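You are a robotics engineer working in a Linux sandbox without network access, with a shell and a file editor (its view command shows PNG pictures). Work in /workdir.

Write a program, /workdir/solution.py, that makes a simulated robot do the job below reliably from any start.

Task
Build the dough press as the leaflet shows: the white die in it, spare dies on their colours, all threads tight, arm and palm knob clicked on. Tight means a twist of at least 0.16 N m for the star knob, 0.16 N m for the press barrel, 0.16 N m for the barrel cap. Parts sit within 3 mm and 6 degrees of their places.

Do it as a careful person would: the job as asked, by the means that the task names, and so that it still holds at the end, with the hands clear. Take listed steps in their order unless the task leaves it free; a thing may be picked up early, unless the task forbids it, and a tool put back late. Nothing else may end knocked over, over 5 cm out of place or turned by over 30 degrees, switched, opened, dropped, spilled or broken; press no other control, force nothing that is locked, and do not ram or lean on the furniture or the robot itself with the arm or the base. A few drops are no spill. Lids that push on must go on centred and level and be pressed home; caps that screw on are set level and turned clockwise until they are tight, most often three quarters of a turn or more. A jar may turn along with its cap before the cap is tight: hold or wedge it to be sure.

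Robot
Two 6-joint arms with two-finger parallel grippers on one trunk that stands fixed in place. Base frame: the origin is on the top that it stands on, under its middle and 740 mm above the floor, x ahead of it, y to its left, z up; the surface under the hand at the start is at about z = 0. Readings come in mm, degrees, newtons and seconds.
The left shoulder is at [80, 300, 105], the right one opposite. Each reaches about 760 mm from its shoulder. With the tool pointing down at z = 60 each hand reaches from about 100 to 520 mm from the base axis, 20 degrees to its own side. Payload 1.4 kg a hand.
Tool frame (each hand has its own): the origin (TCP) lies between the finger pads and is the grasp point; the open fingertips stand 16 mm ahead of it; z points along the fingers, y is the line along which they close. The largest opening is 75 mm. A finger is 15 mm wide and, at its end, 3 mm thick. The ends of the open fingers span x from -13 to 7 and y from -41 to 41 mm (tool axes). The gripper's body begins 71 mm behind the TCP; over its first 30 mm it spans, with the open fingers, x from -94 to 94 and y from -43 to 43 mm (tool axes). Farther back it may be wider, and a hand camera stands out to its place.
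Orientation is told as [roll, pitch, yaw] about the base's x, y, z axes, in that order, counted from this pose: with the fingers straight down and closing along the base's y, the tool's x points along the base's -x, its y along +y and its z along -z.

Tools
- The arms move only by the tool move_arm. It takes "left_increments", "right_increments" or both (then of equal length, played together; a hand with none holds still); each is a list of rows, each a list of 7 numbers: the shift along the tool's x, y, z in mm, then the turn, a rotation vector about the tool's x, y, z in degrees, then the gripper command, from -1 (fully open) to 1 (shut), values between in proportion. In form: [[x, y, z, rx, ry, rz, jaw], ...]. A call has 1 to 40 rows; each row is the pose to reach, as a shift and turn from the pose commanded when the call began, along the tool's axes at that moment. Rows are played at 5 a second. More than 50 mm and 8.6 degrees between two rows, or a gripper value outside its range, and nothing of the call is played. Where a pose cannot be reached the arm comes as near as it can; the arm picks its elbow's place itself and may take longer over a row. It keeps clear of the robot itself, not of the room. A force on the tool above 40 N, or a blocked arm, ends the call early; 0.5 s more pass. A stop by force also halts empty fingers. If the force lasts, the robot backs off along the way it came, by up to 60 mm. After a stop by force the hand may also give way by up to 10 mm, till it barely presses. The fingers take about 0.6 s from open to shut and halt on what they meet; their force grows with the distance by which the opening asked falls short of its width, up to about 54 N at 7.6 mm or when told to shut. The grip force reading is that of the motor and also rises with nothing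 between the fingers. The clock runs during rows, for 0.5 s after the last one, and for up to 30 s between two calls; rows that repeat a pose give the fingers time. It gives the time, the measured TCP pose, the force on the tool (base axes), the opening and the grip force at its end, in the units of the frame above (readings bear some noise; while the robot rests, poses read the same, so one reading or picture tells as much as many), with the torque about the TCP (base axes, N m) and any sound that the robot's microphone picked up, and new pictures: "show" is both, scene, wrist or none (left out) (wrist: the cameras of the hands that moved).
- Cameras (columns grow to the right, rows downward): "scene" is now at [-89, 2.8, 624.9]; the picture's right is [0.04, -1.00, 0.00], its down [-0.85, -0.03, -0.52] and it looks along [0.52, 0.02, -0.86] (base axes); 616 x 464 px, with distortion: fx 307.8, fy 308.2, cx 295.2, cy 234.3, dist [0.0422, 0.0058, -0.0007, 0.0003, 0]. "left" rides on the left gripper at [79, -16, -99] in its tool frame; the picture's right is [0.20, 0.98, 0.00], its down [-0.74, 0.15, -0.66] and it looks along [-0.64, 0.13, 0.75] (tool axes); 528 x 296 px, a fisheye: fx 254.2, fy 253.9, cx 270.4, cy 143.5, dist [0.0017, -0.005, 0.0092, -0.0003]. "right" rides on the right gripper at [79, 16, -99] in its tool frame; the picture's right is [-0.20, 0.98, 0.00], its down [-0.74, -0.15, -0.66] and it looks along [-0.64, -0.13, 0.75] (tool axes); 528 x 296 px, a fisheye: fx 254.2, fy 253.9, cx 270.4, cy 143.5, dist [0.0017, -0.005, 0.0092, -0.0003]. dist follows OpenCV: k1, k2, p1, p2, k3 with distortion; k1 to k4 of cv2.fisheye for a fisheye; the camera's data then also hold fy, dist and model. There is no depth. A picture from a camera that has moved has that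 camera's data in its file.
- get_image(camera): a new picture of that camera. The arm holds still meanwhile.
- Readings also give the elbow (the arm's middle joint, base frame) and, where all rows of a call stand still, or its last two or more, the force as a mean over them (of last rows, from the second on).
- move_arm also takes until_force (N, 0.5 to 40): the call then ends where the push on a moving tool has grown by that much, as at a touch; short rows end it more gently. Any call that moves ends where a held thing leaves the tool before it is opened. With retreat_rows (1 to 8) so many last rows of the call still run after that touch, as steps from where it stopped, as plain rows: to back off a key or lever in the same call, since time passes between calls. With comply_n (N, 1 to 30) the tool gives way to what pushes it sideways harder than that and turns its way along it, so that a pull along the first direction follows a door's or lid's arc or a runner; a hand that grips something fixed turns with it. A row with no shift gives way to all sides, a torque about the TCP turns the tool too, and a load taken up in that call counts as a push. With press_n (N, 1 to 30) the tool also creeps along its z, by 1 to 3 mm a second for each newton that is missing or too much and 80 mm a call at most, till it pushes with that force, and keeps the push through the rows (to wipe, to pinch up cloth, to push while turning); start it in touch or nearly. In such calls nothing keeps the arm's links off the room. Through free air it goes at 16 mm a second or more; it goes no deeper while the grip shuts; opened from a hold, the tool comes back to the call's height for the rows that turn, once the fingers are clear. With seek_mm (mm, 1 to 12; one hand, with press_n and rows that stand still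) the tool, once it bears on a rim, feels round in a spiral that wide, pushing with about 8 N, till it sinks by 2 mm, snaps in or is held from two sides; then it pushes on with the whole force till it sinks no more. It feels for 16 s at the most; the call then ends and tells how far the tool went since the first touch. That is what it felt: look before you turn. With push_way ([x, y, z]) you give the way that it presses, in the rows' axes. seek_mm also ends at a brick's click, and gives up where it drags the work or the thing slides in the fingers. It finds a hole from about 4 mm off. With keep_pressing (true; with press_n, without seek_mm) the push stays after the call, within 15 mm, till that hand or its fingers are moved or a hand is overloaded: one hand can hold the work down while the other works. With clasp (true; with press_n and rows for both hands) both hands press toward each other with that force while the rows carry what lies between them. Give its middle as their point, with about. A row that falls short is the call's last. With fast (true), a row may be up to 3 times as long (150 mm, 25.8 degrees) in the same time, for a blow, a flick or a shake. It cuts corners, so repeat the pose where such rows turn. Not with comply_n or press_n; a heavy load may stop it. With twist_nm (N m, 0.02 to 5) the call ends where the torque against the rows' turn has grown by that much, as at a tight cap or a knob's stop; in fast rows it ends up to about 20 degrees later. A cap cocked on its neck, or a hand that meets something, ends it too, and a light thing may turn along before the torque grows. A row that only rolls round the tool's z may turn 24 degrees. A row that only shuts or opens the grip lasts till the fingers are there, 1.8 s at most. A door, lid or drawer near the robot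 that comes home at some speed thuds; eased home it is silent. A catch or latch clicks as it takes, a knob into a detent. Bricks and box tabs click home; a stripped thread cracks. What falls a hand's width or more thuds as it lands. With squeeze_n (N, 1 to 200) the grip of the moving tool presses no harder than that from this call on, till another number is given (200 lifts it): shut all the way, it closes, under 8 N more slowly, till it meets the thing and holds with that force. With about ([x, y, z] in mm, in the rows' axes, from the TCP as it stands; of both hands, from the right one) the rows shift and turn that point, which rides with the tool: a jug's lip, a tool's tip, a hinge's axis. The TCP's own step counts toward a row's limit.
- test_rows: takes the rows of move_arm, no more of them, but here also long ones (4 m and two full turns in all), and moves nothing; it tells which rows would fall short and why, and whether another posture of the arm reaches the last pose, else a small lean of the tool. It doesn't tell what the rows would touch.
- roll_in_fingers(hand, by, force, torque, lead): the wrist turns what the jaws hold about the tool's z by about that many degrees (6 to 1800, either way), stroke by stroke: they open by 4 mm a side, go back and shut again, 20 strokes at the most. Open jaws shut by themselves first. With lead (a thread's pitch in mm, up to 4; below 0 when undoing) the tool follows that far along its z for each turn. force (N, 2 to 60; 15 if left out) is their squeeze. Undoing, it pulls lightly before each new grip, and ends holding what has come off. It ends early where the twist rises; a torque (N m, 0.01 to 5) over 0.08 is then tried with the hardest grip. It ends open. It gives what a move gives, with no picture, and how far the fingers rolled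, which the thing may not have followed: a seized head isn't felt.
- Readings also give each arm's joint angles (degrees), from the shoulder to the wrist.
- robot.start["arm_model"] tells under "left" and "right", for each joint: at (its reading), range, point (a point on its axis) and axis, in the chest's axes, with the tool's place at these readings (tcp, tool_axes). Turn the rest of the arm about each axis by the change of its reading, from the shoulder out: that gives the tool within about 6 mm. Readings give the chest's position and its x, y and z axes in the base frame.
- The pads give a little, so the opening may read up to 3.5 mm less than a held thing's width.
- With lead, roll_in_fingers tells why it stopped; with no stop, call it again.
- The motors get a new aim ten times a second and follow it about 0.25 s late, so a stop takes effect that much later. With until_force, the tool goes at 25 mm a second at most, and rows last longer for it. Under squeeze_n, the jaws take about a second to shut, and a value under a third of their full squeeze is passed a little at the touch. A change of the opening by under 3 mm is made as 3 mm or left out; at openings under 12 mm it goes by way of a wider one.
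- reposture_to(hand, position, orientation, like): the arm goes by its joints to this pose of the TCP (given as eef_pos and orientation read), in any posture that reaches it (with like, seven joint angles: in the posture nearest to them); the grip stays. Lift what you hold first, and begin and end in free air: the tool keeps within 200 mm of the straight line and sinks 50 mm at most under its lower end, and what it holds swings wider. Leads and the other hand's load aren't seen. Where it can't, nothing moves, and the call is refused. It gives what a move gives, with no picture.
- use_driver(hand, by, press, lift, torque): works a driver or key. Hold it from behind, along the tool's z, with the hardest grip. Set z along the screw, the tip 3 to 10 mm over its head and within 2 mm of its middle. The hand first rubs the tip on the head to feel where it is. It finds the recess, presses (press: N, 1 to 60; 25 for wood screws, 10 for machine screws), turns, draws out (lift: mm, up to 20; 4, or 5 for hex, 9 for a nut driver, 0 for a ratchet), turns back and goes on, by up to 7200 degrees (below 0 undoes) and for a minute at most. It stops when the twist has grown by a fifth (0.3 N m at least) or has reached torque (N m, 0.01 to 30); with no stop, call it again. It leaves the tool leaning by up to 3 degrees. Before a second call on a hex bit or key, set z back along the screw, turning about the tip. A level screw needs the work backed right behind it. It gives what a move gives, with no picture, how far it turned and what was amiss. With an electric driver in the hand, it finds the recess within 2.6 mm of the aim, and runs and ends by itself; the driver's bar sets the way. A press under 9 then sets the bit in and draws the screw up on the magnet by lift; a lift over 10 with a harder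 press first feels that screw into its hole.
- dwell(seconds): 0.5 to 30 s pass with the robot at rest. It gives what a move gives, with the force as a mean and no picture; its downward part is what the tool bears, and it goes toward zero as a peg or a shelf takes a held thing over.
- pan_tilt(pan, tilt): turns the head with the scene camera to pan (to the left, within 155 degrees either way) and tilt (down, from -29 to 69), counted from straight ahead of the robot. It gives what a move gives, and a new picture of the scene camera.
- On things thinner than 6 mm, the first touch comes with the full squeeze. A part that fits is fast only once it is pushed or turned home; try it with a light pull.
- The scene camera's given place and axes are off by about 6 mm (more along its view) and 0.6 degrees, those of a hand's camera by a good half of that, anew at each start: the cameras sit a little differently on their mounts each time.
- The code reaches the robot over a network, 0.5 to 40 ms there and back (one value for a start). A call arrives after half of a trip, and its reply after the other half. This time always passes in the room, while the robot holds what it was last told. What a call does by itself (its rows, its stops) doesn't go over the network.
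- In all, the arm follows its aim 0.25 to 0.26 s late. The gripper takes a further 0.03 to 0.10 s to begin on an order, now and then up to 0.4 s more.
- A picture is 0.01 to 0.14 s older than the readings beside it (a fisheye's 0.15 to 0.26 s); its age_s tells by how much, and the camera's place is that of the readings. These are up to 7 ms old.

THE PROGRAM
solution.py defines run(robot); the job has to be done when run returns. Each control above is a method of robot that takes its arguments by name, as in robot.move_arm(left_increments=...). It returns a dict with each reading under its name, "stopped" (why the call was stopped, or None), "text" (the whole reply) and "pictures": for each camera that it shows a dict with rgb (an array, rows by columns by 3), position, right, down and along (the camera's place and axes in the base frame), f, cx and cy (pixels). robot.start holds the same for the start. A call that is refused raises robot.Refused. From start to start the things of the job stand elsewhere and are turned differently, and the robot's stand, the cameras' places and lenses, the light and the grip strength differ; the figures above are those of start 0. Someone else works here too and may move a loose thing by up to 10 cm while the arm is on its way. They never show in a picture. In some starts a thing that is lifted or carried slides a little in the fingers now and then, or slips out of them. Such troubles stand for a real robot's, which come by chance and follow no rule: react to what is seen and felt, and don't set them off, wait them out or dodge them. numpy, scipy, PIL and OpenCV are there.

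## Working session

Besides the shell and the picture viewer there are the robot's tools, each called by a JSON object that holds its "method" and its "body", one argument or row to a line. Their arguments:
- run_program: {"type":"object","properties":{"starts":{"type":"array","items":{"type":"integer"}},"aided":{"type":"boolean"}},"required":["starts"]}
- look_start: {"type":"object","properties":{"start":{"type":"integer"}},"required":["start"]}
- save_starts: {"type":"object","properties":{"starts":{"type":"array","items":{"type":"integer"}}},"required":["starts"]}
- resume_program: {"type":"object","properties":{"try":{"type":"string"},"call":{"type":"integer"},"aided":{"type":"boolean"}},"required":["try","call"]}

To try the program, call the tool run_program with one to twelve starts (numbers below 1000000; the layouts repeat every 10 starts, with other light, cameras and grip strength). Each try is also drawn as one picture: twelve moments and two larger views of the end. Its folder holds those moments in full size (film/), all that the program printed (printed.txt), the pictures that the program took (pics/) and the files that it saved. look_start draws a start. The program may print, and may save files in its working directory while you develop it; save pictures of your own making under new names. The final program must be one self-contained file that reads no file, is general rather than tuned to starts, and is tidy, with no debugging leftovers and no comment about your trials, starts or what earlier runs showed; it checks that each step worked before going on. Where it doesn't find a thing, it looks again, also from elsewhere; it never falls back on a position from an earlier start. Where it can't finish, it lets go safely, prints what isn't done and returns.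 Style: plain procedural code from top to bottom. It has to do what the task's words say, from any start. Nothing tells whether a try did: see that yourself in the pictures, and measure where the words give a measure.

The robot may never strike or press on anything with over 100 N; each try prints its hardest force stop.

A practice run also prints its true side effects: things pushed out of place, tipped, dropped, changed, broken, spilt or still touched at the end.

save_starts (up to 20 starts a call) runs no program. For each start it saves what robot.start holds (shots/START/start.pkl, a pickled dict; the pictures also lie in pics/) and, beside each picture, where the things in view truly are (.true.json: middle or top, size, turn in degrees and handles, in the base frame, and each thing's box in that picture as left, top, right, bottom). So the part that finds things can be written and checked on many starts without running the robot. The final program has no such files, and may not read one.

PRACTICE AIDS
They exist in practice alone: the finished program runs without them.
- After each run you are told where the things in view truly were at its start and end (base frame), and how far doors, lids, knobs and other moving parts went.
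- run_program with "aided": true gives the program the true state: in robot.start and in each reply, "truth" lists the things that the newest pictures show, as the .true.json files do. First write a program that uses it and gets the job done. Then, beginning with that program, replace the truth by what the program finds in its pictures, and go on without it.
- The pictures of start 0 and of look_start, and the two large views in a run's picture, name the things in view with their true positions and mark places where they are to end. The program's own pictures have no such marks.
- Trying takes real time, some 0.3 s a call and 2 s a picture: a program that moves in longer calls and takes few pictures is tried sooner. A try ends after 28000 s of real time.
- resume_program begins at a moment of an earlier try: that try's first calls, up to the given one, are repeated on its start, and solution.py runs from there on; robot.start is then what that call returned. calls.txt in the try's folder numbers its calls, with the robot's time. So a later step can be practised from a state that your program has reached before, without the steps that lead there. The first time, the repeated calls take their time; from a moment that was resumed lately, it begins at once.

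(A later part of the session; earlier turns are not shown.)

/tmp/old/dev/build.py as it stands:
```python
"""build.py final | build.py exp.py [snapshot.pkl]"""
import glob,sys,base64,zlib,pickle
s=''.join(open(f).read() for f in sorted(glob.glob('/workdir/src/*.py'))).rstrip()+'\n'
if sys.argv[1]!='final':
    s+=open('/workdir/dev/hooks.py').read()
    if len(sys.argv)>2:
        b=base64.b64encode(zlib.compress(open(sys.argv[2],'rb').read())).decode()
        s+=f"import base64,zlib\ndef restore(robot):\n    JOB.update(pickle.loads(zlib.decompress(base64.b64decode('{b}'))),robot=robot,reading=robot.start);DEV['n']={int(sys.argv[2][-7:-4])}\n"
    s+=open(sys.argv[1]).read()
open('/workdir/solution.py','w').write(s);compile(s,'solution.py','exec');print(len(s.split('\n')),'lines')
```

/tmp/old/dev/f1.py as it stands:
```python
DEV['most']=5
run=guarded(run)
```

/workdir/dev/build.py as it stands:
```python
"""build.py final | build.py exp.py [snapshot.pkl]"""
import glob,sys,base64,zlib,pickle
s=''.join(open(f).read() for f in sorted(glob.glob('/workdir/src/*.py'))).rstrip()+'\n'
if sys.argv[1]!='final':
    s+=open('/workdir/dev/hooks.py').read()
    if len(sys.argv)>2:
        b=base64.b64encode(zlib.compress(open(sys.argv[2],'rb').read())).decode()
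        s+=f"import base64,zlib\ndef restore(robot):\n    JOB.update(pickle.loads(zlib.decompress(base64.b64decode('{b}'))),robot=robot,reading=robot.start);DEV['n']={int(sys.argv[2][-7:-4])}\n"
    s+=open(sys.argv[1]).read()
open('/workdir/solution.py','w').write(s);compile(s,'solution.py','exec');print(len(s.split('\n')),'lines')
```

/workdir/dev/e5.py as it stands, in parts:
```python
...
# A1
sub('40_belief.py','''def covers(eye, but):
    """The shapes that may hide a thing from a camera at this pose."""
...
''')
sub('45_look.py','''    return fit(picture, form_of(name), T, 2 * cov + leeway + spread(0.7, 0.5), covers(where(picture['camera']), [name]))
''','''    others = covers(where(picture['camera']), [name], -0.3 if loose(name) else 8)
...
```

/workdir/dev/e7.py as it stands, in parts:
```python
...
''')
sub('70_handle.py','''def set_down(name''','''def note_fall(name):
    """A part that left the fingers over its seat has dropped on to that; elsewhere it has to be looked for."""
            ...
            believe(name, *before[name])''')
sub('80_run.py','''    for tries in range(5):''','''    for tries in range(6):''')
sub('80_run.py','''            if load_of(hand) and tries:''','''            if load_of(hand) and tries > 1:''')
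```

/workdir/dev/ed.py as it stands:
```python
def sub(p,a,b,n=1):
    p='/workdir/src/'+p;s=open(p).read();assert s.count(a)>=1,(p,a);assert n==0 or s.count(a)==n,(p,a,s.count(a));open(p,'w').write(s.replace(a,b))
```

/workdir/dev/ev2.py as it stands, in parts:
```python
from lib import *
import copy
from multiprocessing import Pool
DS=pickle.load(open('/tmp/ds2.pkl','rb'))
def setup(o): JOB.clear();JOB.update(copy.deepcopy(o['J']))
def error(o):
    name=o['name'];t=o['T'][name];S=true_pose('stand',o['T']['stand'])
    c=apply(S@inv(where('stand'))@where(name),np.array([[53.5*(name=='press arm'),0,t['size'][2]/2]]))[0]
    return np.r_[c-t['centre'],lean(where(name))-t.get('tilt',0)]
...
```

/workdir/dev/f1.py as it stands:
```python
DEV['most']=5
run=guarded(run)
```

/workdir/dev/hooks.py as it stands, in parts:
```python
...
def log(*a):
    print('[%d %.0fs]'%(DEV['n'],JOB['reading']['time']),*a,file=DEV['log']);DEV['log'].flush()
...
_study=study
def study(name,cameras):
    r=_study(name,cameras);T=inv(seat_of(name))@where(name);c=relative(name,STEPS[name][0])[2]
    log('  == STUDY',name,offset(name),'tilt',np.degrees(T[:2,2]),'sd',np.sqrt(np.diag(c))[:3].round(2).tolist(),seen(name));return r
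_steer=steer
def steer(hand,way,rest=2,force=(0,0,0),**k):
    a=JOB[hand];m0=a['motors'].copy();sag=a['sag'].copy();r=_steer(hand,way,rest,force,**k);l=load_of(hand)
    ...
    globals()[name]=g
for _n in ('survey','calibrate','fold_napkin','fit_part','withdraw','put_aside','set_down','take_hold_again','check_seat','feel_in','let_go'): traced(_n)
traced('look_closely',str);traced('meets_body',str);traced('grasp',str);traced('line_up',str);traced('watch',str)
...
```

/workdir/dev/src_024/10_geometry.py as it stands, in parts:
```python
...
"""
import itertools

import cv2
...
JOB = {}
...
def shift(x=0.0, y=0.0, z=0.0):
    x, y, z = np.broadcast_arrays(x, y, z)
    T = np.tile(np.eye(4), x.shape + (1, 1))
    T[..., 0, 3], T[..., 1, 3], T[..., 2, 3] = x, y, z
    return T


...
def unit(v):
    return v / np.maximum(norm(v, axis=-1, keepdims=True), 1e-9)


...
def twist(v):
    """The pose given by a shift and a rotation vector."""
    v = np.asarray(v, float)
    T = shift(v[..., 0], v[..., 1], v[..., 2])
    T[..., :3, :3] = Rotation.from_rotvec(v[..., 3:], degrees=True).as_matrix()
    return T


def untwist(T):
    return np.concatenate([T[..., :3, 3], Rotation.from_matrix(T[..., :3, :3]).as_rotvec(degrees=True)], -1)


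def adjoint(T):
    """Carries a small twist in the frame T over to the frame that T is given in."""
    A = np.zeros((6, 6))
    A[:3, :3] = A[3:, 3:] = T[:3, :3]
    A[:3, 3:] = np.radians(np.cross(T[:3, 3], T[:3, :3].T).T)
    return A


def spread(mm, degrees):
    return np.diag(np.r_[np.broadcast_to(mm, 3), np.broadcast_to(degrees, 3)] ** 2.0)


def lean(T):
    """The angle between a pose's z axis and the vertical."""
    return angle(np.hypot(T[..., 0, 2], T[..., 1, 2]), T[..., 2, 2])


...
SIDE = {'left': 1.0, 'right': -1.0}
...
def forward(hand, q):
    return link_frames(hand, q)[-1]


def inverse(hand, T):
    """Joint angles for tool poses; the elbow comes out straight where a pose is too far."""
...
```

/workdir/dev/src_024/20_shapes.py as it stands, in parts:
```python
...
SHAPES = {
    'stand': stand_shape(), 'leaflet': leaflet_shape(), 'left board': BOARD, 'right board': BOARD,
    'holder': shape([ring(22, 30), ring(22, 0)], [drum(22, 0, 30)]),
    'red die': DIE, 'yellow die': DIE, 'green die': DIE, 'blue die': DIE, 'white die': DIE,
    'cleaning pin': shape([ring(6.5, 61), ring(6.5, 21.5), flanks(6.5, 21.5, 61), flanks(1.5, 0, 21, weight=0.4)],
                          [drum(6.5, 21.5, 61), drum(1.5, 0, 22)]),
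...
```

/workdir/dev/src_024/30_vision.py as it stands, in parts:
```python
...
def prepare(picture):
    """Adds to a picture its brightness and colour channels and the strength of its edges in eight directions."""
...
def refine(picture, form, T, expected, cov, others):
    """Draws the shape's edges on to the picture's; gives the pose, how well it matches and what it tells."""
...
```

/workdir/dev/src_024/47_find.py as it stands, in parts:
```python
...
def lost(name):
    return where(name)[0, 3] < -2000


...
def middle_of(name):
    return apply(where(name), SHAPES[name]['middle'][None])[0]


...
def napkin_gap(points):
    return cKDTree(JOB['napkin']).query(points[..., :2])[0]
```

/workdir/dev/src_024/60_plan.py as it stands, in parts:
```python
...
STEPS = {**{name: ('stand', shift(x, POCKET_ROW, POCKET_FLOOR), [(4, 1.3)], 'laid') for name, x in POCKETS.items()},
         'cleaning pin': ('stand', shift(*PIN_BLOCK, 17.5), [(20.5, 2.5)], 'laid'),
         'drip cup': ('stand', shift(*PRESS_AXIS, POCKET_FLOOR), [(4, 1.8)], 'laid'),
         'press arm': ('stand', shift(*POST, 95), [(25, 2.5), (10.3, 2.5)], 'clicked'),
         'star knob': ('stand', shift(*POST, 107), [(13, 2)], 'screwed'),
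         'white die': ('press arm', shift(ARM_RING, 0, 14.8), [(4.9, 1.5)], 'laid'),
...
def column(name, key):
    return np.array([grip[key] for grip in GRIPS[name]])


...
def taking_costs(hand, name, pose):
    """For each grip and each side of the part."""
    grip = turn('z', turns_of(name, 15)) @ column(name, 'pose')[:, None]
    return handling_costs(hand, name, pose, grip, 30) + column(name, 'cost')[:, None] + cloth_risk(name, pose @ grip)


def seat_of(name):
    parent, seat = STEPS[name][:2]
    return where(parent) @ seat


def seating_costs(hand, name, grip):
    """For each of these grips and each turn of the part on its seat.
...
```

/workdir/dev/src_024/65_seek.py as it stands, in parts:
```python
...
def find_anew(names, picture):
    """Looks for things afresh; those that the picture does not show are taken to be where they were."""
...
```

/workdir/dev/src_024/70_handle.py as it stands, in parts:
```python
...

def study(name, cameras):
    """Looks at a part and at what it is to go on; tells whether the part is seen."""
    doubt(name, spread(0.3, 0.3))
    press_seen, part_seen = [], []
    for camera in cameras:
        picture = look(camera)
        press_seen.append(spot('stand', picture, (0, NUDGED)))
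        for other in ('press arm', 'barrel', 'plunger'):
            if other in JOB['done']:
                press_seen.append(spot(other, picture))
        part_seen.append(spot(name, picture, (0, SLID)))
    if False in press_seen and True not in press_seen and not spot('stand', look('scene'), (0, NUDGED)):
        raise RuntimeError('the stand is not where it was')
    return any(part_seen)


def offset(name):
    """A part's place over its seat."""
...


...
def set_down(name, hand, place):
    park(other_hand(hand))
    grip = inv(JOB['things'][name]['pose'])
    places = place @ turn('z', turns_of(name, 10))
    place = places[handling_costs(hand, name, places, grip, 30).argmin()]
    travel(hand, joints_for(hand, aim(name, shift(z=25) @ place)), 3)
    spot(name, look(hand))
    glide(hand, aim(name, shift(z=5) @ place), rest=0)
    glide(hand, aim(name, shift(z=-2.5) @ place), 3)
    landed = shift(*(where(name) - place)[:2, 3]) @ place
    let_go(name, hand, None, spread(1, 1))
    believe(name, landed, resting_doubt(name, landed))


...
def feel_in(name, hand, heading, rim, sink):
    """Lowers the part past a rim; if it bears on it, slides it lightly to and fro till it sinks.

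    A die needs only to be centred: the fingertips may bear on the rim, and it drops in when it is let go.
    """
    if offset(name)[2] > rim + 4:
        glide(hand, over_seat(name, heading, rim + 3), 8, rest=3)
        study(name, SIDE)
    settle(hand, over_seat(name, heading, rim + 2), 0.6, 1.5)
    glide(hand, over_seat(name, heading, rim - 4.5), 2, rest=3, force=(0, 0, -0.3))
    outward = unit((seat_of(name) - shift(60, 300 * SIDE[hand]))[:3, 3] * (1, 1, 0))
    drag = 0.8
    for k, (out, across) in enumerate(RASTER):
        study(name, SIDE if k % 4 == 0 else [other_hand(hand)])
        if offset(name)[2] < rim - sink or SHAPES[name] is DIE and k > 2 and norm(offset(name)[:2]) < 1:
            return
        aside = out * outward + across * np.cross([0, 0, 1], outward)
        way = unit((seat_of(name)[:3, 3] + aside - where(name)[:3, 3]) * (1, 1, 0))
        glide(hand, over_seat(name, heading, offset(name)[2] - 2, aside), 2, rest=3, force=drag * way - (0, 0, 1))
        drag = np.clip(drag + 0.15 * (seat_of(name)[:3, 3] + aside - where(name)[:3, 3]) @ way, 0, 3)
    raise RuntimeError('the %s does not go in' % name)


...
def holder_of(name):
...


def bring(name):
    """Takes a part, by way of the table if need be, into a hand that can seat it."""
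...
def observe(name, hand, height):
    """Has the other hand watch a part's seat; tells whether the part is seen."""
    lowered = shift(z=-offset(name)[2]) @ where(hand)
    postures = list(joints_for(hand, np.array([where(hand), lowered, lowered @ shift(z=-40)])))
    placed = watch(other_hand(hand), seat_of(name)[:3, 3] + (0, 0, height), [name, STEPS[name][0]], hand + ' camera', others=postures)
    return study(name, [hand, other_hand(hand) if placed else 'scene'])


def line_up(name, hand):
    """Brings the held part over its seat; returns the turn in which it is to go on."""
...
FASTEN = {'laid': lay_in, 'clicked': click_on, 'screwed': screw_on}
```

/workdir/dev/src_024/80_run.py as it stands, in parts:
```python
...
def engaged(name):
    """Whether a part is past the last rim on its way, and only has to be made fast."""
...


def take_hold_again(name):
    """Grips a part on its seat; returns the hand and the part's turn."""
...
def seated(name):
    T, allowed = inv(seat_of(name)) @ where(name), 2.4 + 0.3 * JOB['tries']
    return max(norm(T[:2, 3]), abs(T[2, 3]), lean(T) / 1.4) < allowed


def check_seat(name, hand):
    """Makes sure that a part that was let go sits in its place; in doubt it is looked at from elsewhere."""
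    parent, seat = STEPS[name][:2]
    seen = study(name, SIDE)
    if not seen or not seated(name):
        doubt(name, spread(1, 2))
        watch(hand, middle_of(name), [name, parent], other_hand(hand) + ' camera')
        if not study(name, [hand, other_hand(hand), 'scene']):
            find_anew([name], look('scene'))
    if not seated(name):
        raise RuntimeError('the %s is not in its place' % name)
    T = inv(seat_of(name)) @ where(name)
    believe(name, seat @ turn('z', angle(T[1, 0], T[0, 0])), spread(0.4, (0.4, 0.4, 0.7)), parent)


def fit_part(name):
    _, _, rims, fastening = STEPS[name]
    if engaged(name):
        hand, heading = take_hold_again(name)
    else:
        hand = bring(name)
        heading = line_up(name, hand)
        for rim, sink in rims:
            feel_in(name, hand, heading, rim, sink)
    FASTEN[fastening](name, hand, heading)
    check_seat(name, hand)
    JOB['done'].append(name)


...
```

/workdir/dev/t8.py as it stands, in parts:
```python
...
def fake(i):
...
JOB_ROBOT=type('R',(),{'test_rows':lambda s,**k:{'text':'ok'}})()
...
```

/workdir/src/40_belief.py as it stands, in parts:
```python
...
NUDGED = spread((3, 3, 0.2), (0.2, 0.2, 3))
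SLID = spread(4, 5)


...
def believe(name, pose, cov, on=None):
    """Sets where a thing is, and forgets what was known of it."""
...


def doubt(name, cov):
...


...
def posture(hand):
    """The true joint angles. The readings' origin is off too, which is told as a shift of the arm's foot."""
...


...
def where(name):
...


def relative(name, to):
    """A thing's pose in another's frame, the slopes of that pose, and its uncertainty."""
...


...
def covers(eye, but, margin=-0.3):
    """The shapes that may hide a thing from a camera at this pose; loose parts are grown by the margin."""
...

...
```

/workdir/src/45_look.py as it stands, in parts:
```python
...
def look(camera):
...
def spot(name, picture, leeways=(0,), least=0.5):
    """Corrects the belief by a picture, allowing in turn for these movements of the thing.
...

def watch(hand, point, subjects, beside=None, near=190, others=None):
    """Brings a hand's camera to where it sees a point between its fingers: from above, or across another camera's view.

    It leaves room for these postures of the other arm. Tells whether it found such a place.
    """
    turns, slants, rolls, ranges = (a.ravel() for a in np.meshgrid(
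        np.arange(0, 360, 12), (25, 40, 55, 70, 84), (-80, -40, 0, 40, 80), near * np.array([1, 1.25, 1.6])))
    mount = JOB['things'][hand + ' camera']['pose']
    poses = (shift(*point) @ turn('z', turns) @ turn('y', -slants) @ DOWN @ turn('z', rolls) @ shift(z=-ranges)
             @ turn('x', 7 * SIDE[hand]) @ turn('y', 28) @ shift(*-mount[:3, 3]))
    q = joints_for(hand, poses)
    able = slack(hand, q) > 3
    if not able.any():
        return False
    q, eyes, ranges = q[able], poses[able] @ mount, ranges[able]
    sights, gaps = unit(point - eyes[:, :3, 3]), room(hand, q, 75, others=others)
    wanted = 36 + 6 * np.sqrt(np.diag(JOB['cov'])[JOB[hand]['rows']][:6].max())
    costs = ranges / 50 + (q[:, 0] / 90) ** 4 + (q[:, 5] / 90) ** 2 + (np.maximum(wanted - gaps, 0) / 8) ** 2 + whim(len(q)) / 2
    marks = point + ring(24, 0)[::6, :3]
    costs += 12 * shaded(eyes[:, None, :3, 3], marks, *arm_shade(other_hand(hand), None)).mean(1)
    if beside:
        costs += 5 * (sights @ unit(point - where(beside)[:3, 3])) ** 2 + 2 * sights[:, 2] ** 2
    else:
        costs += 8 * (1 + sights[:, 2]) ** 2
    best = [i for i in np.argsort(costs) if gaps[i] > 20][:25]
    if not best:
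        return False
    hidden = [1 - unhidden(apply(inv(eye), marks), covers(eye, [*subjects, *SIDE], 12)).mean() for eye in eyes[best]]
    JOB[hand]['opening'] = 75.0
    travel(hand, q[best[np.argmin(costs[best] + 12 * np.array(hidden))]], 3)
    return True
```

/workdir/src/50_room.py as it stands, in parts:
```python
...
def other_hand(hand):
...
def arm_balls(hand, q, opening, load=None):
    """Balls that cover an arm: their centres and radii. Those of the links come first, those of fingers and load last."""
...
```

```bash
cd /workdir/dev; cat > e1.py <<'E'
from ed import sub
sub('10_geometry.py',"import itertools\n","import copy\nimport itertools\n")
sub('40_belief.py',"SLID = spread(4, 5)\n","SLID = spread(3, 4)\n")
sub('45_look.py','''def watch(hand,''','''def agreement(name, picture):
    """How well a picture shows a thing just where it is believed to be."""
    T = relative(name, picture['camera'])[0]
    found = refine(picture, SHAPES[name], T, T, spread(0.15, 0.15), covers(where(picture['camera']), [name], 8))
    return found['match'] if found and found['amount'] >= 15 else 0.5


def follow(name, pictures):
    """Corrects the belief about a part and tells whether it is seen.

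    It is taken to have slid, a little or far, only if the pictures together agree clearly better with that.
    """
    slide, outcomes = SLID, []
    if holder_of(name):
        carry = adjoint(inv(JOB['things'][name]['pose']) @ shift(z=8))
        slide = carry @ spread((3, 0.3, 3), (2, 5, 2)) @ carry.T
    before = {key: JOB[key] for key in ('cov', 'things', *SIDE)}
    for size, price in ((0, 0), (1, 0.13), (2.2, 0.35)):
        if not outcomes or max(outcome[0] for outcome in outcomes) < 0.85 * len(pictures) - price:
            JOB.update(copy.deepcopy(before))
            doubt(name, size ** 2 * slide)
            seen = [spot(name, picture) for picture in pictures]
            merit = sum(agreement(name, picture) for picture in pictures) - price - 0.15 * size * (False in seen)
            outcomes.append((merit, any(seen), {key: JOB[key] for key in before}))
    _, seen, belief = max(outcomes, key=lambda outcome: outcome[0])
    JOB.update(belief)
    return seen


def watch(hand,''')
sub('45_look.py','''    if beside:
        costs += 5 * (sights @ unit(point - where(beside)[:3, 3])) ** 2 + 2 * sights[:, 2] ** 2
''','''    if beside:
        costs += 5 * (sights @ unit(point - where(beside)[:3, 3])) ** 2
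        costs += 25 * (sights[:, 2] + 0.42) ** 2 if 'white die' in subjects else 2 * sights[:, 2] ** 2
''')
sub('45_look.py','''    It leaves room for these postures of the other arm. Tells whether it found such a place.
''','''    It leaves room for these postures of the other arm, and tells whether it found such a place. The white die is seen
    from a little above, as it does not stand out against the walls.
''')
sub('70_handle.py','''def study(name, cameras):
    """Looks at a part and at what it is to go on; tells whether the part is seen."""
    doubt(name, spread(0.3, 0.3))
    press_seen, part_seen = [], []
    for camera in cameras:
        picture = look(camera)
        press_seen.append(spot('stand', picture, (0, NUDGED)))
        for other in ('press arm', 'barrel', 'plunger'):
            if other in JOB['done']:
                press_seen.append(spot(other, picture))
        part_seen.append(spot(name, picture, (0, SLID)))
    if False in press_seen and True not in press_seen and not spot('stand', look('scene'), (0, NUDGED)):
        raise RuntimeError('the stand is not where it was')
    return any(part_seen)
''','''def study(name, hand, *more):
    """Looks at a part and at what it is to go on, with both hands' cameras and any more; tells whether the part is seen."""
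    doubt(name, spread(0.3, 0.3))
    pictures, press_seen = [look(camera) for camera in (hand, other_hand(hand), *more)], []
    for picture in pictures:
        press_seen.append(spot('stand', picture, (0, NUDGED)))
        press_seen += [spot(other, picture) for other in ('press arm', 'barrel', 'plunger') if other in JOB['done']]
    if False in press_seen and True not in press_seen and not spot('stand', look('scene'), (0, NUDGED)):
        raise RuntimeError('the stand is not where it was')
    return follow(name, pictures)
''')
sub('70_handle.py',"    spot(name, look(hand))\n    glide","    follow(name, [look(hand)])\n    glide")
sub('70_handle.py',"rest=3)\n        study(name, SIDE)","rest=3)\n        study(name, hand)")
sub('70_handle.py',"study(name, SIDE if k % 4 == 0 else [other_hand(hand)])","study(name, hand)")
sub('70_handle.py',"    return study(name, [hand, other_hand(hand) if placed else 'scene'])","    return study(name, hand) if placed else study(name, hand, 'scene')")
sub('70_handle.py',"    study(name, SIDE)\n    park","    study(name, hand)\n    park")
sub('80_run.py','''    T, allowed = inv(seat_of(name)) @ where(name), 2.4 + 0.3 * JOB['tries']
    return max(norm(T[:2, 3]), abs(T[2, 3]), lean(T) / 1.4) < allowed
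''','''    """Whether a part is within the tolerances. It cannot sink into its seat, so what seems to lie lower counts less."""
    T, allowed = inv(seat_of(name)) @ where(name), 2.4 + 0.3 * JOB['tries']
    return max(norm(T[:2, 3]), T[2, 3], -T[2, 3] / 2, lean(T) / 1.4 + min(T[2, 3], 0)) < allowed
''')
sub('80_run.py','''    seen = study(name, SIDE)
    if not seen or not seated(name):
        doubt(name, spread(1, 2))
        watch(hand, middle_of(name), [name, parent], other_hand(hand) + ' camera')
        if not study(name, [hand, other_hand(hand), 'scene']):
            find_anew([name], look('scene'))
    if not seated(name):
''','''    if not study(name, hand) or not seated(name):
        doubt(name, spread(1, 2))
        watch(hand, middle_of(name), [name, parent], other_hand(hand) + ' camera')
        if not study(name, hand, 'scene'):
            find_anew([name], look('scene'))
            raise RuntimeError('the %s is not seen in its place' % name)
    if not seated(name):
''')
sub('80_run.py','''def fit_part(name):
    _, _, rims, fastening = STEPS[name]
    if engaged(name):
        hand, heading = take_hold_again(name)
    else:
        hand = bring(name)
        heading = line_up(name, hand)
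        for rim, sink in rims:
            feel_in(name, hand, heading, rim, sink)
    FASTEN[fastening](name, hand, heading)
    check_seat(name, hand)
''','''def surround(name):
    """Brings both cameras to a part that may lie in its seat after all; returns the hand that looks from above."""
    parent, seat = STEPS[name][:2]
    believe(name, seat, spread(2, 3), parent)
    hand = 'left' if middle_of(name)[1] > 0 else 'right'
    if not watch(hand, middle_of(name), [name, parent]):
        raise RuntimeError('cannot get a view of the %s' % name)
    watch(other_hand(hand), middle_of(name), [name, parent], hand + ' camera')
    return hand


def fit_part(name):
    parent, _, rims, fastening = STEPS[name]
    near_seat = JOB['things'][name]['on'] == parent and norm(offset(name)) < 6
    if fastening == 'laid' and near_seat and JOB['tries'] % 2:
        hand = surround(name)
    elif engaged(name):
        hand, heading = take_hold_again(name)
        FASTEN[fastening](name, hand, heading)
    else:
        hand = bring(name)
        heading = line_up(name, hand)
        for rim, sink in rims:
            feel_in(name, hand, heading, rim, sink)
        FASTEN[fastening](name, hand, heading)
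    check_seat(name, hand)
''')
E
python3 e1.py; python3 - <<'E'
p='/workdir/dev/hooks.py';s=open(p).read()
s=s.replace("def study(name,cameras):\n    r=_study(name,cameras)","def study(name,*cameras):\n    r=_study(name,*cameras)")
s=s.replace("_steer=steer\n","_agreement=agreement\ndef agreement(name,picture):\n    r=_agreement(name,picture);log('   agree %.2f'%r);return r\n_steer=steer\n")
s=s.replace("'take_hold_again','check_seat'","'take_hold_again','surround','check_seat'")
open(p,'w').write(s)
E
cat > ev4.py <<'E'
from ev2 import *
def one(k):
    o=DS[k];name=o['name'];pics=[{**prepare(q),'camera':q['camera'],'arms':q['arms']} for q in o['pics']];res=[]
    setup(o);h=holder_of(name)
    if h and not pics[0]['camera'].startswith(h): pics=pics[::-1]
    rnd=np.random.default_rng(k)
    for pert in ([0,1+(k%4==0)] if h and k%2==0 else [0]):
        v=np.zeros(6)
        if pert:
            a=rnd.uniform(0,6.3);m=rnd.uniform(2,7)*pert;v=np.array([m*np.cos(a),0,m*np.sin(a),0,rnd.normal(0,4*pert),0])
        setup(o);th=JOB['things'][name];th['pose']=shift(z=8)@twist(v)@shift(z=-8)@th['pose']
        t=time.time();seen=follow(name,pics);res.append((pert,name,o['d'],o['n'],seen,error(o),time.time()-t))
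    return res
if __name__=='__main__':
    with Pool(2) as P: R=sum(P.map(one,range(len(DS)),8),[])
    for pert in (0,1,2):
        r=[x for x in R if x[0]==pert];e=np.array([max(norm(x[5][:2]),abs(x[5][2])) for x in r])
        print(pert,len(e),'mean %.2f >2 %d >3 %d >5 %d unseen %d time %.2f'%(e.mean(),(e>2).sum(),(e>3).sum(),(e>5).sum(),sum(not x[4] for x in r),np.mean([x[6] for x in r])))
        print('   ',[(x[1],x[2],x[3],x[4],round(b)) for x,b in zip(r,e) if b>3])
E
OMP_NUM_THREADS=1 python3 ev4.py
```

```text
0 503 mean 1.11 >2 30 >3 5 >5 1 unseen 0 time 0.40
    [('blue die', '202', 183, True, 3), ('blue die', '202', 186, True, 3), ('blue die', '202', 191, True, 4), ('blue die', '203', 349, True, 4), ('barrel cap', '249', 582, True, 6)]
1 89 mean 1.36 >2 15 >3 3 >5 1 unseen 0 time 0.45
    [('blue die', '210', 101, True, 4), ('cleaning pin', '220', 160, True, 5), ('white die', '221', 343, True, 6)]
2 100 mean 1.91 >2 21 >3 13 >5 7 unseen 1 time 0.48
    [('red die', '203', 30, True, 5), ('red die', '203', 96, True, 6), ('blue die', '203', 349, True, 7), ('blue die', '203', 383, True, 3), ('red die', '214', 27, True, 4), ('red die', '214', 53, True, 4), ('plunger', '221', 487, True, 5), ('white die', '223', 351, True, 7), ('red die', '224', 31, True, 4), ('white die', '224', 412, True, 7), ('blue die', '248', 149, True, 4), ('cleaning pin', '248', 178, False, 13), ('white die', '249', 368, True, 21)]
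```

```bash
cd /workdir/dev; sed -n 80,120p sim.py; cat t8.py | head -40; python3 build.py f1.py; export OMP_NUM_THREADS=1; (time python3 sim.py 7) > /tmp/s7.txt 2>&1 & (time python3 sim.py 5) > /tmp/s5.txt 2>&1; wait; tail -8 /tmp/s7.txt /tmp/s5.txt
```

```text
        if G['lost'](n) and n in W: G['believe'](n,W[n],spread((50,50,.5),(1,1,10)));G['learn'](n,picture['camera'],inv(eye(picture['camera']))@W[n],np.eye(6)/4)
    if not G['lost']('cleaning pin') and G['lost']('holder'): G['believe']('holder',shift(*W['cleaning pin'][:2,3]),spread(0,0))
G['_match']=match;G['_scan']=scan;G['chart']=lambda p:JOB.update(walls=np.array([640,820 if i==2 else 690.]));G['flush_pics']=lambda:G['DEV'].update(pics=[])
G['run'](rb)
print({n:(inv(seat(n))@W[n])[:3,3].round(1).tolist() for n in STEPS if norm((inv(seat(n))@W[n])[:3,3])>.5})
from ds import *
SV,ST,LTS=pickle.load(open('/tmp/ds.pkl','rb'))
def fake(i):
    f='/tmp/fake%d.pkl'%i
    if not os.path.exists(f):
        for j,(s,c,st,r,p,Tp) in enumerate([d for d in SV if d[1]=='scene'][2*i:2*i+2]):
            if j==0: setup(r,st)
            pic=take_in(c,p);look_over(pic)
            if j==0: chart(pic)
        pickle.dump(JOB,open(f,'wb'))
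    JOB.clear();JOB.update(pickle.load(open(f,'rb')))
    for h in SIDE: JOB[h]['motors']=JOB[h]['command']=PARKED.copy()
    for n,c in ((('green die',(521,532)),) if i==4 else (('white die',(553,441)),('palm knob',(149,-313))) if i==6 else ()): believe(n,shift(*c),spread(1,1))
JOB_ROBOT=type('R',(),{'test_rows':lambda s,**k:{'text':'ok'}})()
def dry():
    JOB['robot']=JOB_ROBOT
    out=[]
    for n in STEPS:
        s=n.replace(' die','').replace('barrel cap','cap').replace('cleaning ','').replace('drip ','').replace('press ','').replace(' knob','')+':'
        for k in range(3):
            try: h,g,pl=plan(n)
            except RuntimeError as e: s+='FAIL';break
            G=g['pose'];s+='%s%d'%(h[0].upper(),round(angle(np.hypot(G[0,2],G[1,2]),-G[2,2])*np.sign(G[2,0])*-1))+'r'*(g['width']==66)+'/%.0f'%handling_costs(h,n,where(n),G[None],30)[0]+'N'*int(cloth_risk(n,where(n)@G)>7)
            if pl is None: s+='/%.0f'%seating_costs(h,n,G[None]).min();break
            s+='>';believe(n,pl,spread(1,1))
        believe(n,STEPS[n][1],spread(1,1),STEPS[n][0]);out.append(s)
    return ' '.join(out)
if __name__=='__main__':
  for i in map(int,sys.argv[1]):
    fake(i);t=time.time()
    if len(sys.argv)>2: JOB['things']['stand']['pose']=shift(*eval(sys.argv[2])[:2])@where('stand')@turn('z',eval(sys.argv[2])[2])
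    print(i,dry(),'%.0fs'%(time.time()-t),flush=True)
2126 linestail: option used in invalid context -- 8
```

```bash
cd /workdir/dev; tail -n 9 /tmp/s7.txt; tail -n 9 /tmp/s5.txt; export OMP_NUM_THREADS=1; rm -f /tmp/fake*.pkl; python3 t8.py 01234 > /tmp/t1.txt 2>&1 & python3 t8.py 56789 > /tmp/t2.txt 2>&1; wait; cat /tmp/t1.txt /tmp/t2.txt
```

```text
the dough press is built
[602] real 93 s, sim 855 s, cpu 92 s
{}

real	1m33.356s
user	1m31.361s
sys	0m1.048s
the dough press is built
[573] real 97 s, sim 797 s, cpu 95 s
{}

real	1m37.721s
user	1m34.154s
sys	0m1.077s
0 red:L0/0/2 yellow:L0/0/1 green:FAIL blue:L0/1/1 pin:L10/2/0 cup:FAIL arm:R0r/4>L20/9/1 star:R20/0>L30/1/0 white:L10/1/0 barrel:L30/0/0 plunger:L55/2/0 cap:R40/5/1 palm:L40/0/0 16s
1 red:L0/0/2 yellow:L0/0/1 green:FAIL blue:L10/3N/2 pin:L10/1/0 cup:FAIL arm:L10/5/1 star:L10/3/0 white:L10/0/0 barrel:R62/1/0 plunger:R40/0/0 cap:FAIL palm:R40/1/0 13s
2 red:L0/1/2 yellow:FAIL green:FAIL blue:FAIL pin:FAIL cup:L10/0/1 arm:L0r/0>L0/2/4 star:L10/0/0 white:L10/1/0 barrel:L62/2/1 plunger:L40/0/0 cap:L40/3/1 palm:L40/0/0 18s
3 red:L0/0/2 yellow:L0/0/1 green:L20/1N/4 blue:FAIL pin:L10/0/0 cup:L10/0/1 arm:L10/4/1 star:L30/6/0 white:L10/0/1 barrel:R75/4/3 plunger:L40/0/0 cap:R40/1/3 palm:R40/0/2 11s
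4 red:L20/0/4 yellow:L0/0/1 green:L20/1N/4 blue:L0/0/1 pin:L10/0/0 cup:FAIL arm:FAIL star:R0/0>L10/0/0 white:L10/0/1 barrel:L-40/4>L30/0/0 plunger:L50/2/0 cap:L30/0/3 palm:R40/0/2 13s
5 red:L0/0/2 yellow:L0/0/1 green:L0/0/1 blue:L0/1/1 pin:L10/2/0 cup:FAIL arm:R0/1>L10/4/1 star:R0/0>L10/0/0 white:L10/0/0 barrel:L62/6/2 plunger:R5/0>L40/0/0 cap:R40/2/1 palm:R40/1/0 12s
6 red:L0/0/2 yellow:L0/0/1 green:L0/1/1 blue:FAIL pin:L10/0/1 cup:L20/0/0 arm:L10/7/2 star:L10/1/0 white:L20/1N/0 barrel:R75/4/3 plunger:R40/0/5 cap:R40/2/4 palm:R-30/5>L40/0/0 15s
7 red:FAIL yellow:L0/0/1 green:L0/0/1 blue:FAIL pin:L10/2/0 cup:L10/0/1 arm:R0r/2>L10/4/1 star:R0/0>L10/0/0 white:L10/0/0 barrel:R75/4/1 plunger:L40/0/0 cap:L30/1/3 palm:R-30/3>L40/0/0 16s
8 red:FAIL yellow:L0/0/1 green:L-20/4/4 blue:FAIL pin:L0/1/2 cup:FAIL arm:R10/0>L10/5/1 star:R20/0>L20/0/0 white:L10/0/0 barrel:R62/1/1 plunger:R40/0/0 cap:L30/1/2 palm:R40/0/0 15s
9 red:L0/0/2 yellow:L0/0/1 green:L0/0/1 blue:L-30/4/6 pin:L10/0/1 cup:FAIL arm:R0r/9>L10/5/2 star:L10/0/0 white:L10/1/1 barrel:R62/6/3 plunger:L55/1/0 cap:L30/4/3 palm:R40/0/3 16s
```

```bash
cd /workdir/dev; cat ds.py | head -30; cat > q.py <<'E'
from t8 import *
fake(8);JOB['robot']=JOB_ROBOT
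print([n for n in SHAPES if lost(n)],JOB['walls'],untwist(where('left foot')),posture('left'))
for n in ('red die','blue die','drip cup'):
    print(n,where(n)[:3,3],taking_costs('left',n,where(n)).min(),seating_costs('left',n,column(n,'pose')).min())
E
python3 q.py
```

```text
from lib import *
HEAD={1:-123,2:-170,3:-46,4:73,5:12,6:79,7:45,8:-66,9:120}
def setup(r,start):
    JOB.clear();JOB.update(reading=start);start_belief();JOB['reading']=r
    for h in SIDE: JOB[h]['motors']=JOB[h]['command']=JOB[h]['seen at']=inverse(h,read_pose(h)) if abs(inverse(h,read_pose(h))-np.delete(r[h+'_joint angles'],2)).max()<5 else np.array(np.delete(r[h+'_joint angles'],2))
def tpose(i,n,t):
    P=true_pose(n,t)
    if n=='cleaning pin':P=shift(*t['centre'][:2],8.5)
    if n=='barrel' and t.get('tilt',0)>45:P=shift(*t['centre'])@turn('z',HEAD[i])@turn('y',93)@shift(z=-42.5)
    return P
LT={}
def lt(i):
    if i not in LT:
        T=layout_truth(i);T.update(truths({'truth':json.load(open(f'../shots/{i}/pics/000_scene.true.json'))['things']}));LT[i]=T
    return LT[i]
def starts():
    for s in [*range(20),*range(100,120)]:
        r=pickle.load(open(f'../shots/{s}/start.pkl','rb'))
        for c in ('scene','left','right'):
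            yield s,c,r,r,r['pictures'][c],truths({'truth':json.load(open(f'../shots/{s}/pics/000_{c}.true.json'))['things']})
def surveys():
    for i,run in enumerate(SURVEY):
        st=pickle.load(open(f'../shots/{i}/start.pkl','rb'))
        for p in load(run):
            if p['cam']!='scene':
                st={'pictures':{h:p for h in SIDE},**{k:v for k,v in p['r'].items() if k!='pictures'}}
                o='left' if p['cam']=='right' else 'right'
                for k in('_eef_pos','_orientation'): st[o+k]=st[p['cam']+k]
            else: st=pickle.load(open(f'../shots/{i}/start.pkl','rb'))
            yield 20+i,p['cam'],st,p['r'],{k:v for k,v in p.items() if k not in('r','truth')},p['truth']
['red die', 'blue die', 'drip cup'] [648.77 687.44] [ 1.67 -0.02 -2.59  0.   -0.7   0.  ] [  0.   -34.85  95.27  15.43  90.    -0.  ]
red die [-5000.     0.     0.] 1000.0 1.668212695972945
blue die [-5000.     0.     0.] 1000.0 1.0002788028967184
drip cup [-5000.     0.     0.] 1000.0 0.00011354189943741706
```

```bash
cd /workdir/dev; cat >> lib.py <<'E'
# the oldest survey pictures were taken in postures outside the IK's branch
_posture,_arm_shade=posture,arm_shade
def odd(h): return abs(inverse(h,forward(h,JOB[h]['motors']))-JOB[h]['motors']).max()>1
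def posture(h): return JOB[h]['motors'] if odd(h) else _posture(h)
def arm_shade(h,count):
    global inverse
    if not odd(h): return _arm_shade(h,count)
    keep,q=inverse,JOB[h]['motors'];inverse=lambda *a:q
    try: c,r=arm_balls(h,q,0)
    finally: inverse=keep
    return c[:count],r[:count]
E
export OMP_NUM_THREADS=1; rm -f /tmp/fake*.pkl; python3 t8.py 01234 > /tmp/t1.txt 2>&1 & python3 t8.py 56789 > /tmp/t2.txt 2>&1; wait; cat /tmp/t1.txt /tmp/t2.txt
```

```text
0 red:L0/0/2 yellow:L0/0/1 green:L0/0/1 blue:L0/1/1 pin:L10/2/0 cup:L10/0/0 arm:R0r/3>L20/9/1 star:R20/0>L30/1/0 white:L10/1/0 barrel:L30/0/0 plunger:L55/2/0 cap:R40/4/1 palm:L40/0/0 11s
1 red:L0/0/2 yellow:L0/0/1 green:L0/0/1 blue:L10/3N/2 pin:L10/1/0 cup:L20/0/0 arm:L10/5/1 star:L10/3/0 white:L10/0/0 barrel:R62/1/0 plunger:R40/0/0 cap:R-10/0>L30/1/3 palm:R40/1/0 11s
2 red:L0/1/2 yellow:L0/0/2 green:L0/2/1 blue:L-30/8/6 pin:L10/0/0 cup:L10/0/1 arm:L0r/1>L0/2/4 star:L10/0/0 white:L10/1/0 barrel:L62/2/1 plunger:L40/0/0 cap:L40/3/1 palm:L40/0/0 10s
3 red:L0/0/2 yellow:L0/0/1 green:L20/2N/4 blue:L0/1/1 pin:L10/0/0 cup:L10/0/1 arm:L10/4/1 star:R0/0>L10/0/0 white:L10/0/1 barrel:R75/4/3 plunger:L40/0/0 cap:R40/1/4 palm:R40/0/2 11s
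4 red:L20/0/4 yellow:L0/0/1 green:L20/1N/4 blue:L0/0/1 pin:L10/0/0 cup:L10/0/0 arm:R0r/2>L10/4/2 star:R0/0>L10/0/0 white:L10/0/1 barrel:L-40/4>L30/0/0 plunger:L50/2/0 cap:L30/0/3 palm:R40/0/2 13s
5 red:L0/0/2 yellow:L0/0/1 green:L0/0/1 blue:L0/1/1 pin:L10/2/0 cup:FAIL arm:R0/1>L10/4/1 star:R0/0>L10/0/0 white:L10/0/0 barrel:L62/6/2 plunger:R5/0>L40/0/0 cap:R40/2/1 palm:R40/1/0 13s
6 red:L0/0/2 yellow:L0/0/1 green:L0/1/1 blue:L10/0/2 pin:L10/0/1 cup:L20/1/0 arm:L10/7/2 star:L10/1/0 white:L20/1N/0 barrel:R75/4/3 plunger:R40/0/5 cap:R40/2/4 palm:R-30/5>L40/0/0 12s
7 red:L0/0/2 yellow:L0/0/1 green:L0/0/1 blue:L0/0/1 pin:L0/1/2 cup:L10/0/1 arm:R0r/3>L10/5/1 star:R0/0>L20/0/0 white:L10/0/0 barrel:R75/4/2 plunger:L40/0/0 cap:L30/1/3 palm:R-30/3>L40/0/0 13s
8 red:L0/1/2 yellow:L0/0/1 green:L-20/3/4 blue:L0/0/1 pin:L0/1/2 cup:L10/0/0 arm:R10/0>L10/5/1 star:R20/0>L20/0/0 white:L10/0/0 barrel:R62/1/1 plunger:R40/0/0 cap:L30/1/2 palm:R40/0/0 11s
9 red:L0/0/2 yellow:L0/0/1 green:L0/0/1 blue:L-20/6/5 pin:L10/0/1 cup:L10/0/1 arm:L30/7/1 star:L10/0/0 white:L10/1/1 barrel:R62/6/3 plunger:L55/1/0 cap:L30/4/3 palm:R40/0/3 15s
```

```bash
cd /workdir/dev; export OMP_NUM_THREADS=1; cat > q.py <<'E'
from t8 import *
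fake(5);JOB['robot']=JOB_ROBOT
print([n for n in SHAPES if lost(n)],JOB['walls'])
for n in ('drip cup',):
    print(n,where(n)[:3,3],taking_costs('left',n,where(n)).min(),seating_costs('left',n,column(n,'pose')).min(),napkin_gap(middle_of(n)))
E
python3 q.py; grep -n "SCAN" ../runs/024_start245/log.txt | head -5 | cut -c1-400; python3 r2.py 2>&1 | tail -14 | cut -c1-250
```

```text
['drip cup'] [632.77 686.98]
drip cup [-5000.     0.     0.] 1009.9999999999999 0.0001031787493019436 0.01974028636686853
3:[0 0s] SCAN scene camera {'stand': array([222.5,  88.9,  64.3])}
4:[0 0s] SCAN scene camera {'leaflet': array([490.5,  97.8, 132.6]), 'left board': array([245.1, 371.6,   8. ]), 'right board': array([ 256.2, -204.5,    8. ])}
12:[5 10s] SCAN scene camera {'red die': [-4.0, -4.0], 'yellow die': [-3.0, -3.0], 'green die': [-4.0, -4.0], 'blue die': [-3.0, -6.0], 'cleaning pin': [-2.0, -3.0], 'drip cup': [-5.0, -2.0], 'press arm': [-4.0, -2.0], 'star knob': [-4.0, -1.0], 'white die': [-3.0, -4.0], 'barrel': [-2.0, -1.0], 'plunger': [-4.0, -3.0], 'barrel cap': [-5.0, -2.0], 'palm knob': [-5.0, -2.0]}
42:[16 46s] SCAN scene camera {'drip cup': None}
0 [] barrel head -155 None 15.3s []
1 [] barrel head -123 -123 20.7s []
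2 ['green die 13/0', 'blue die 13/21', 'cleaning pin 9/9', 'drip cup 11/1'] barrel head -166 -170 22.1s []
3 [] barrel head -46 -46 21.2s []
4 ['green die LOST'] barrel head 72 73 25.0s []
5 ['drip cup LOST'] barrel head 12 12 21.4s []
6 ['white die ?'] barrel head 79 79 27.6s []
7 [] barrel head 41 45 24.3s []
8 [] barrel head -66 -66 23.9s []
9 [] barrel head 118 120 25.0s []
```

```bash
cd /workdir/dev; python3 build.py f1.py
```

```text
2126 lines
```

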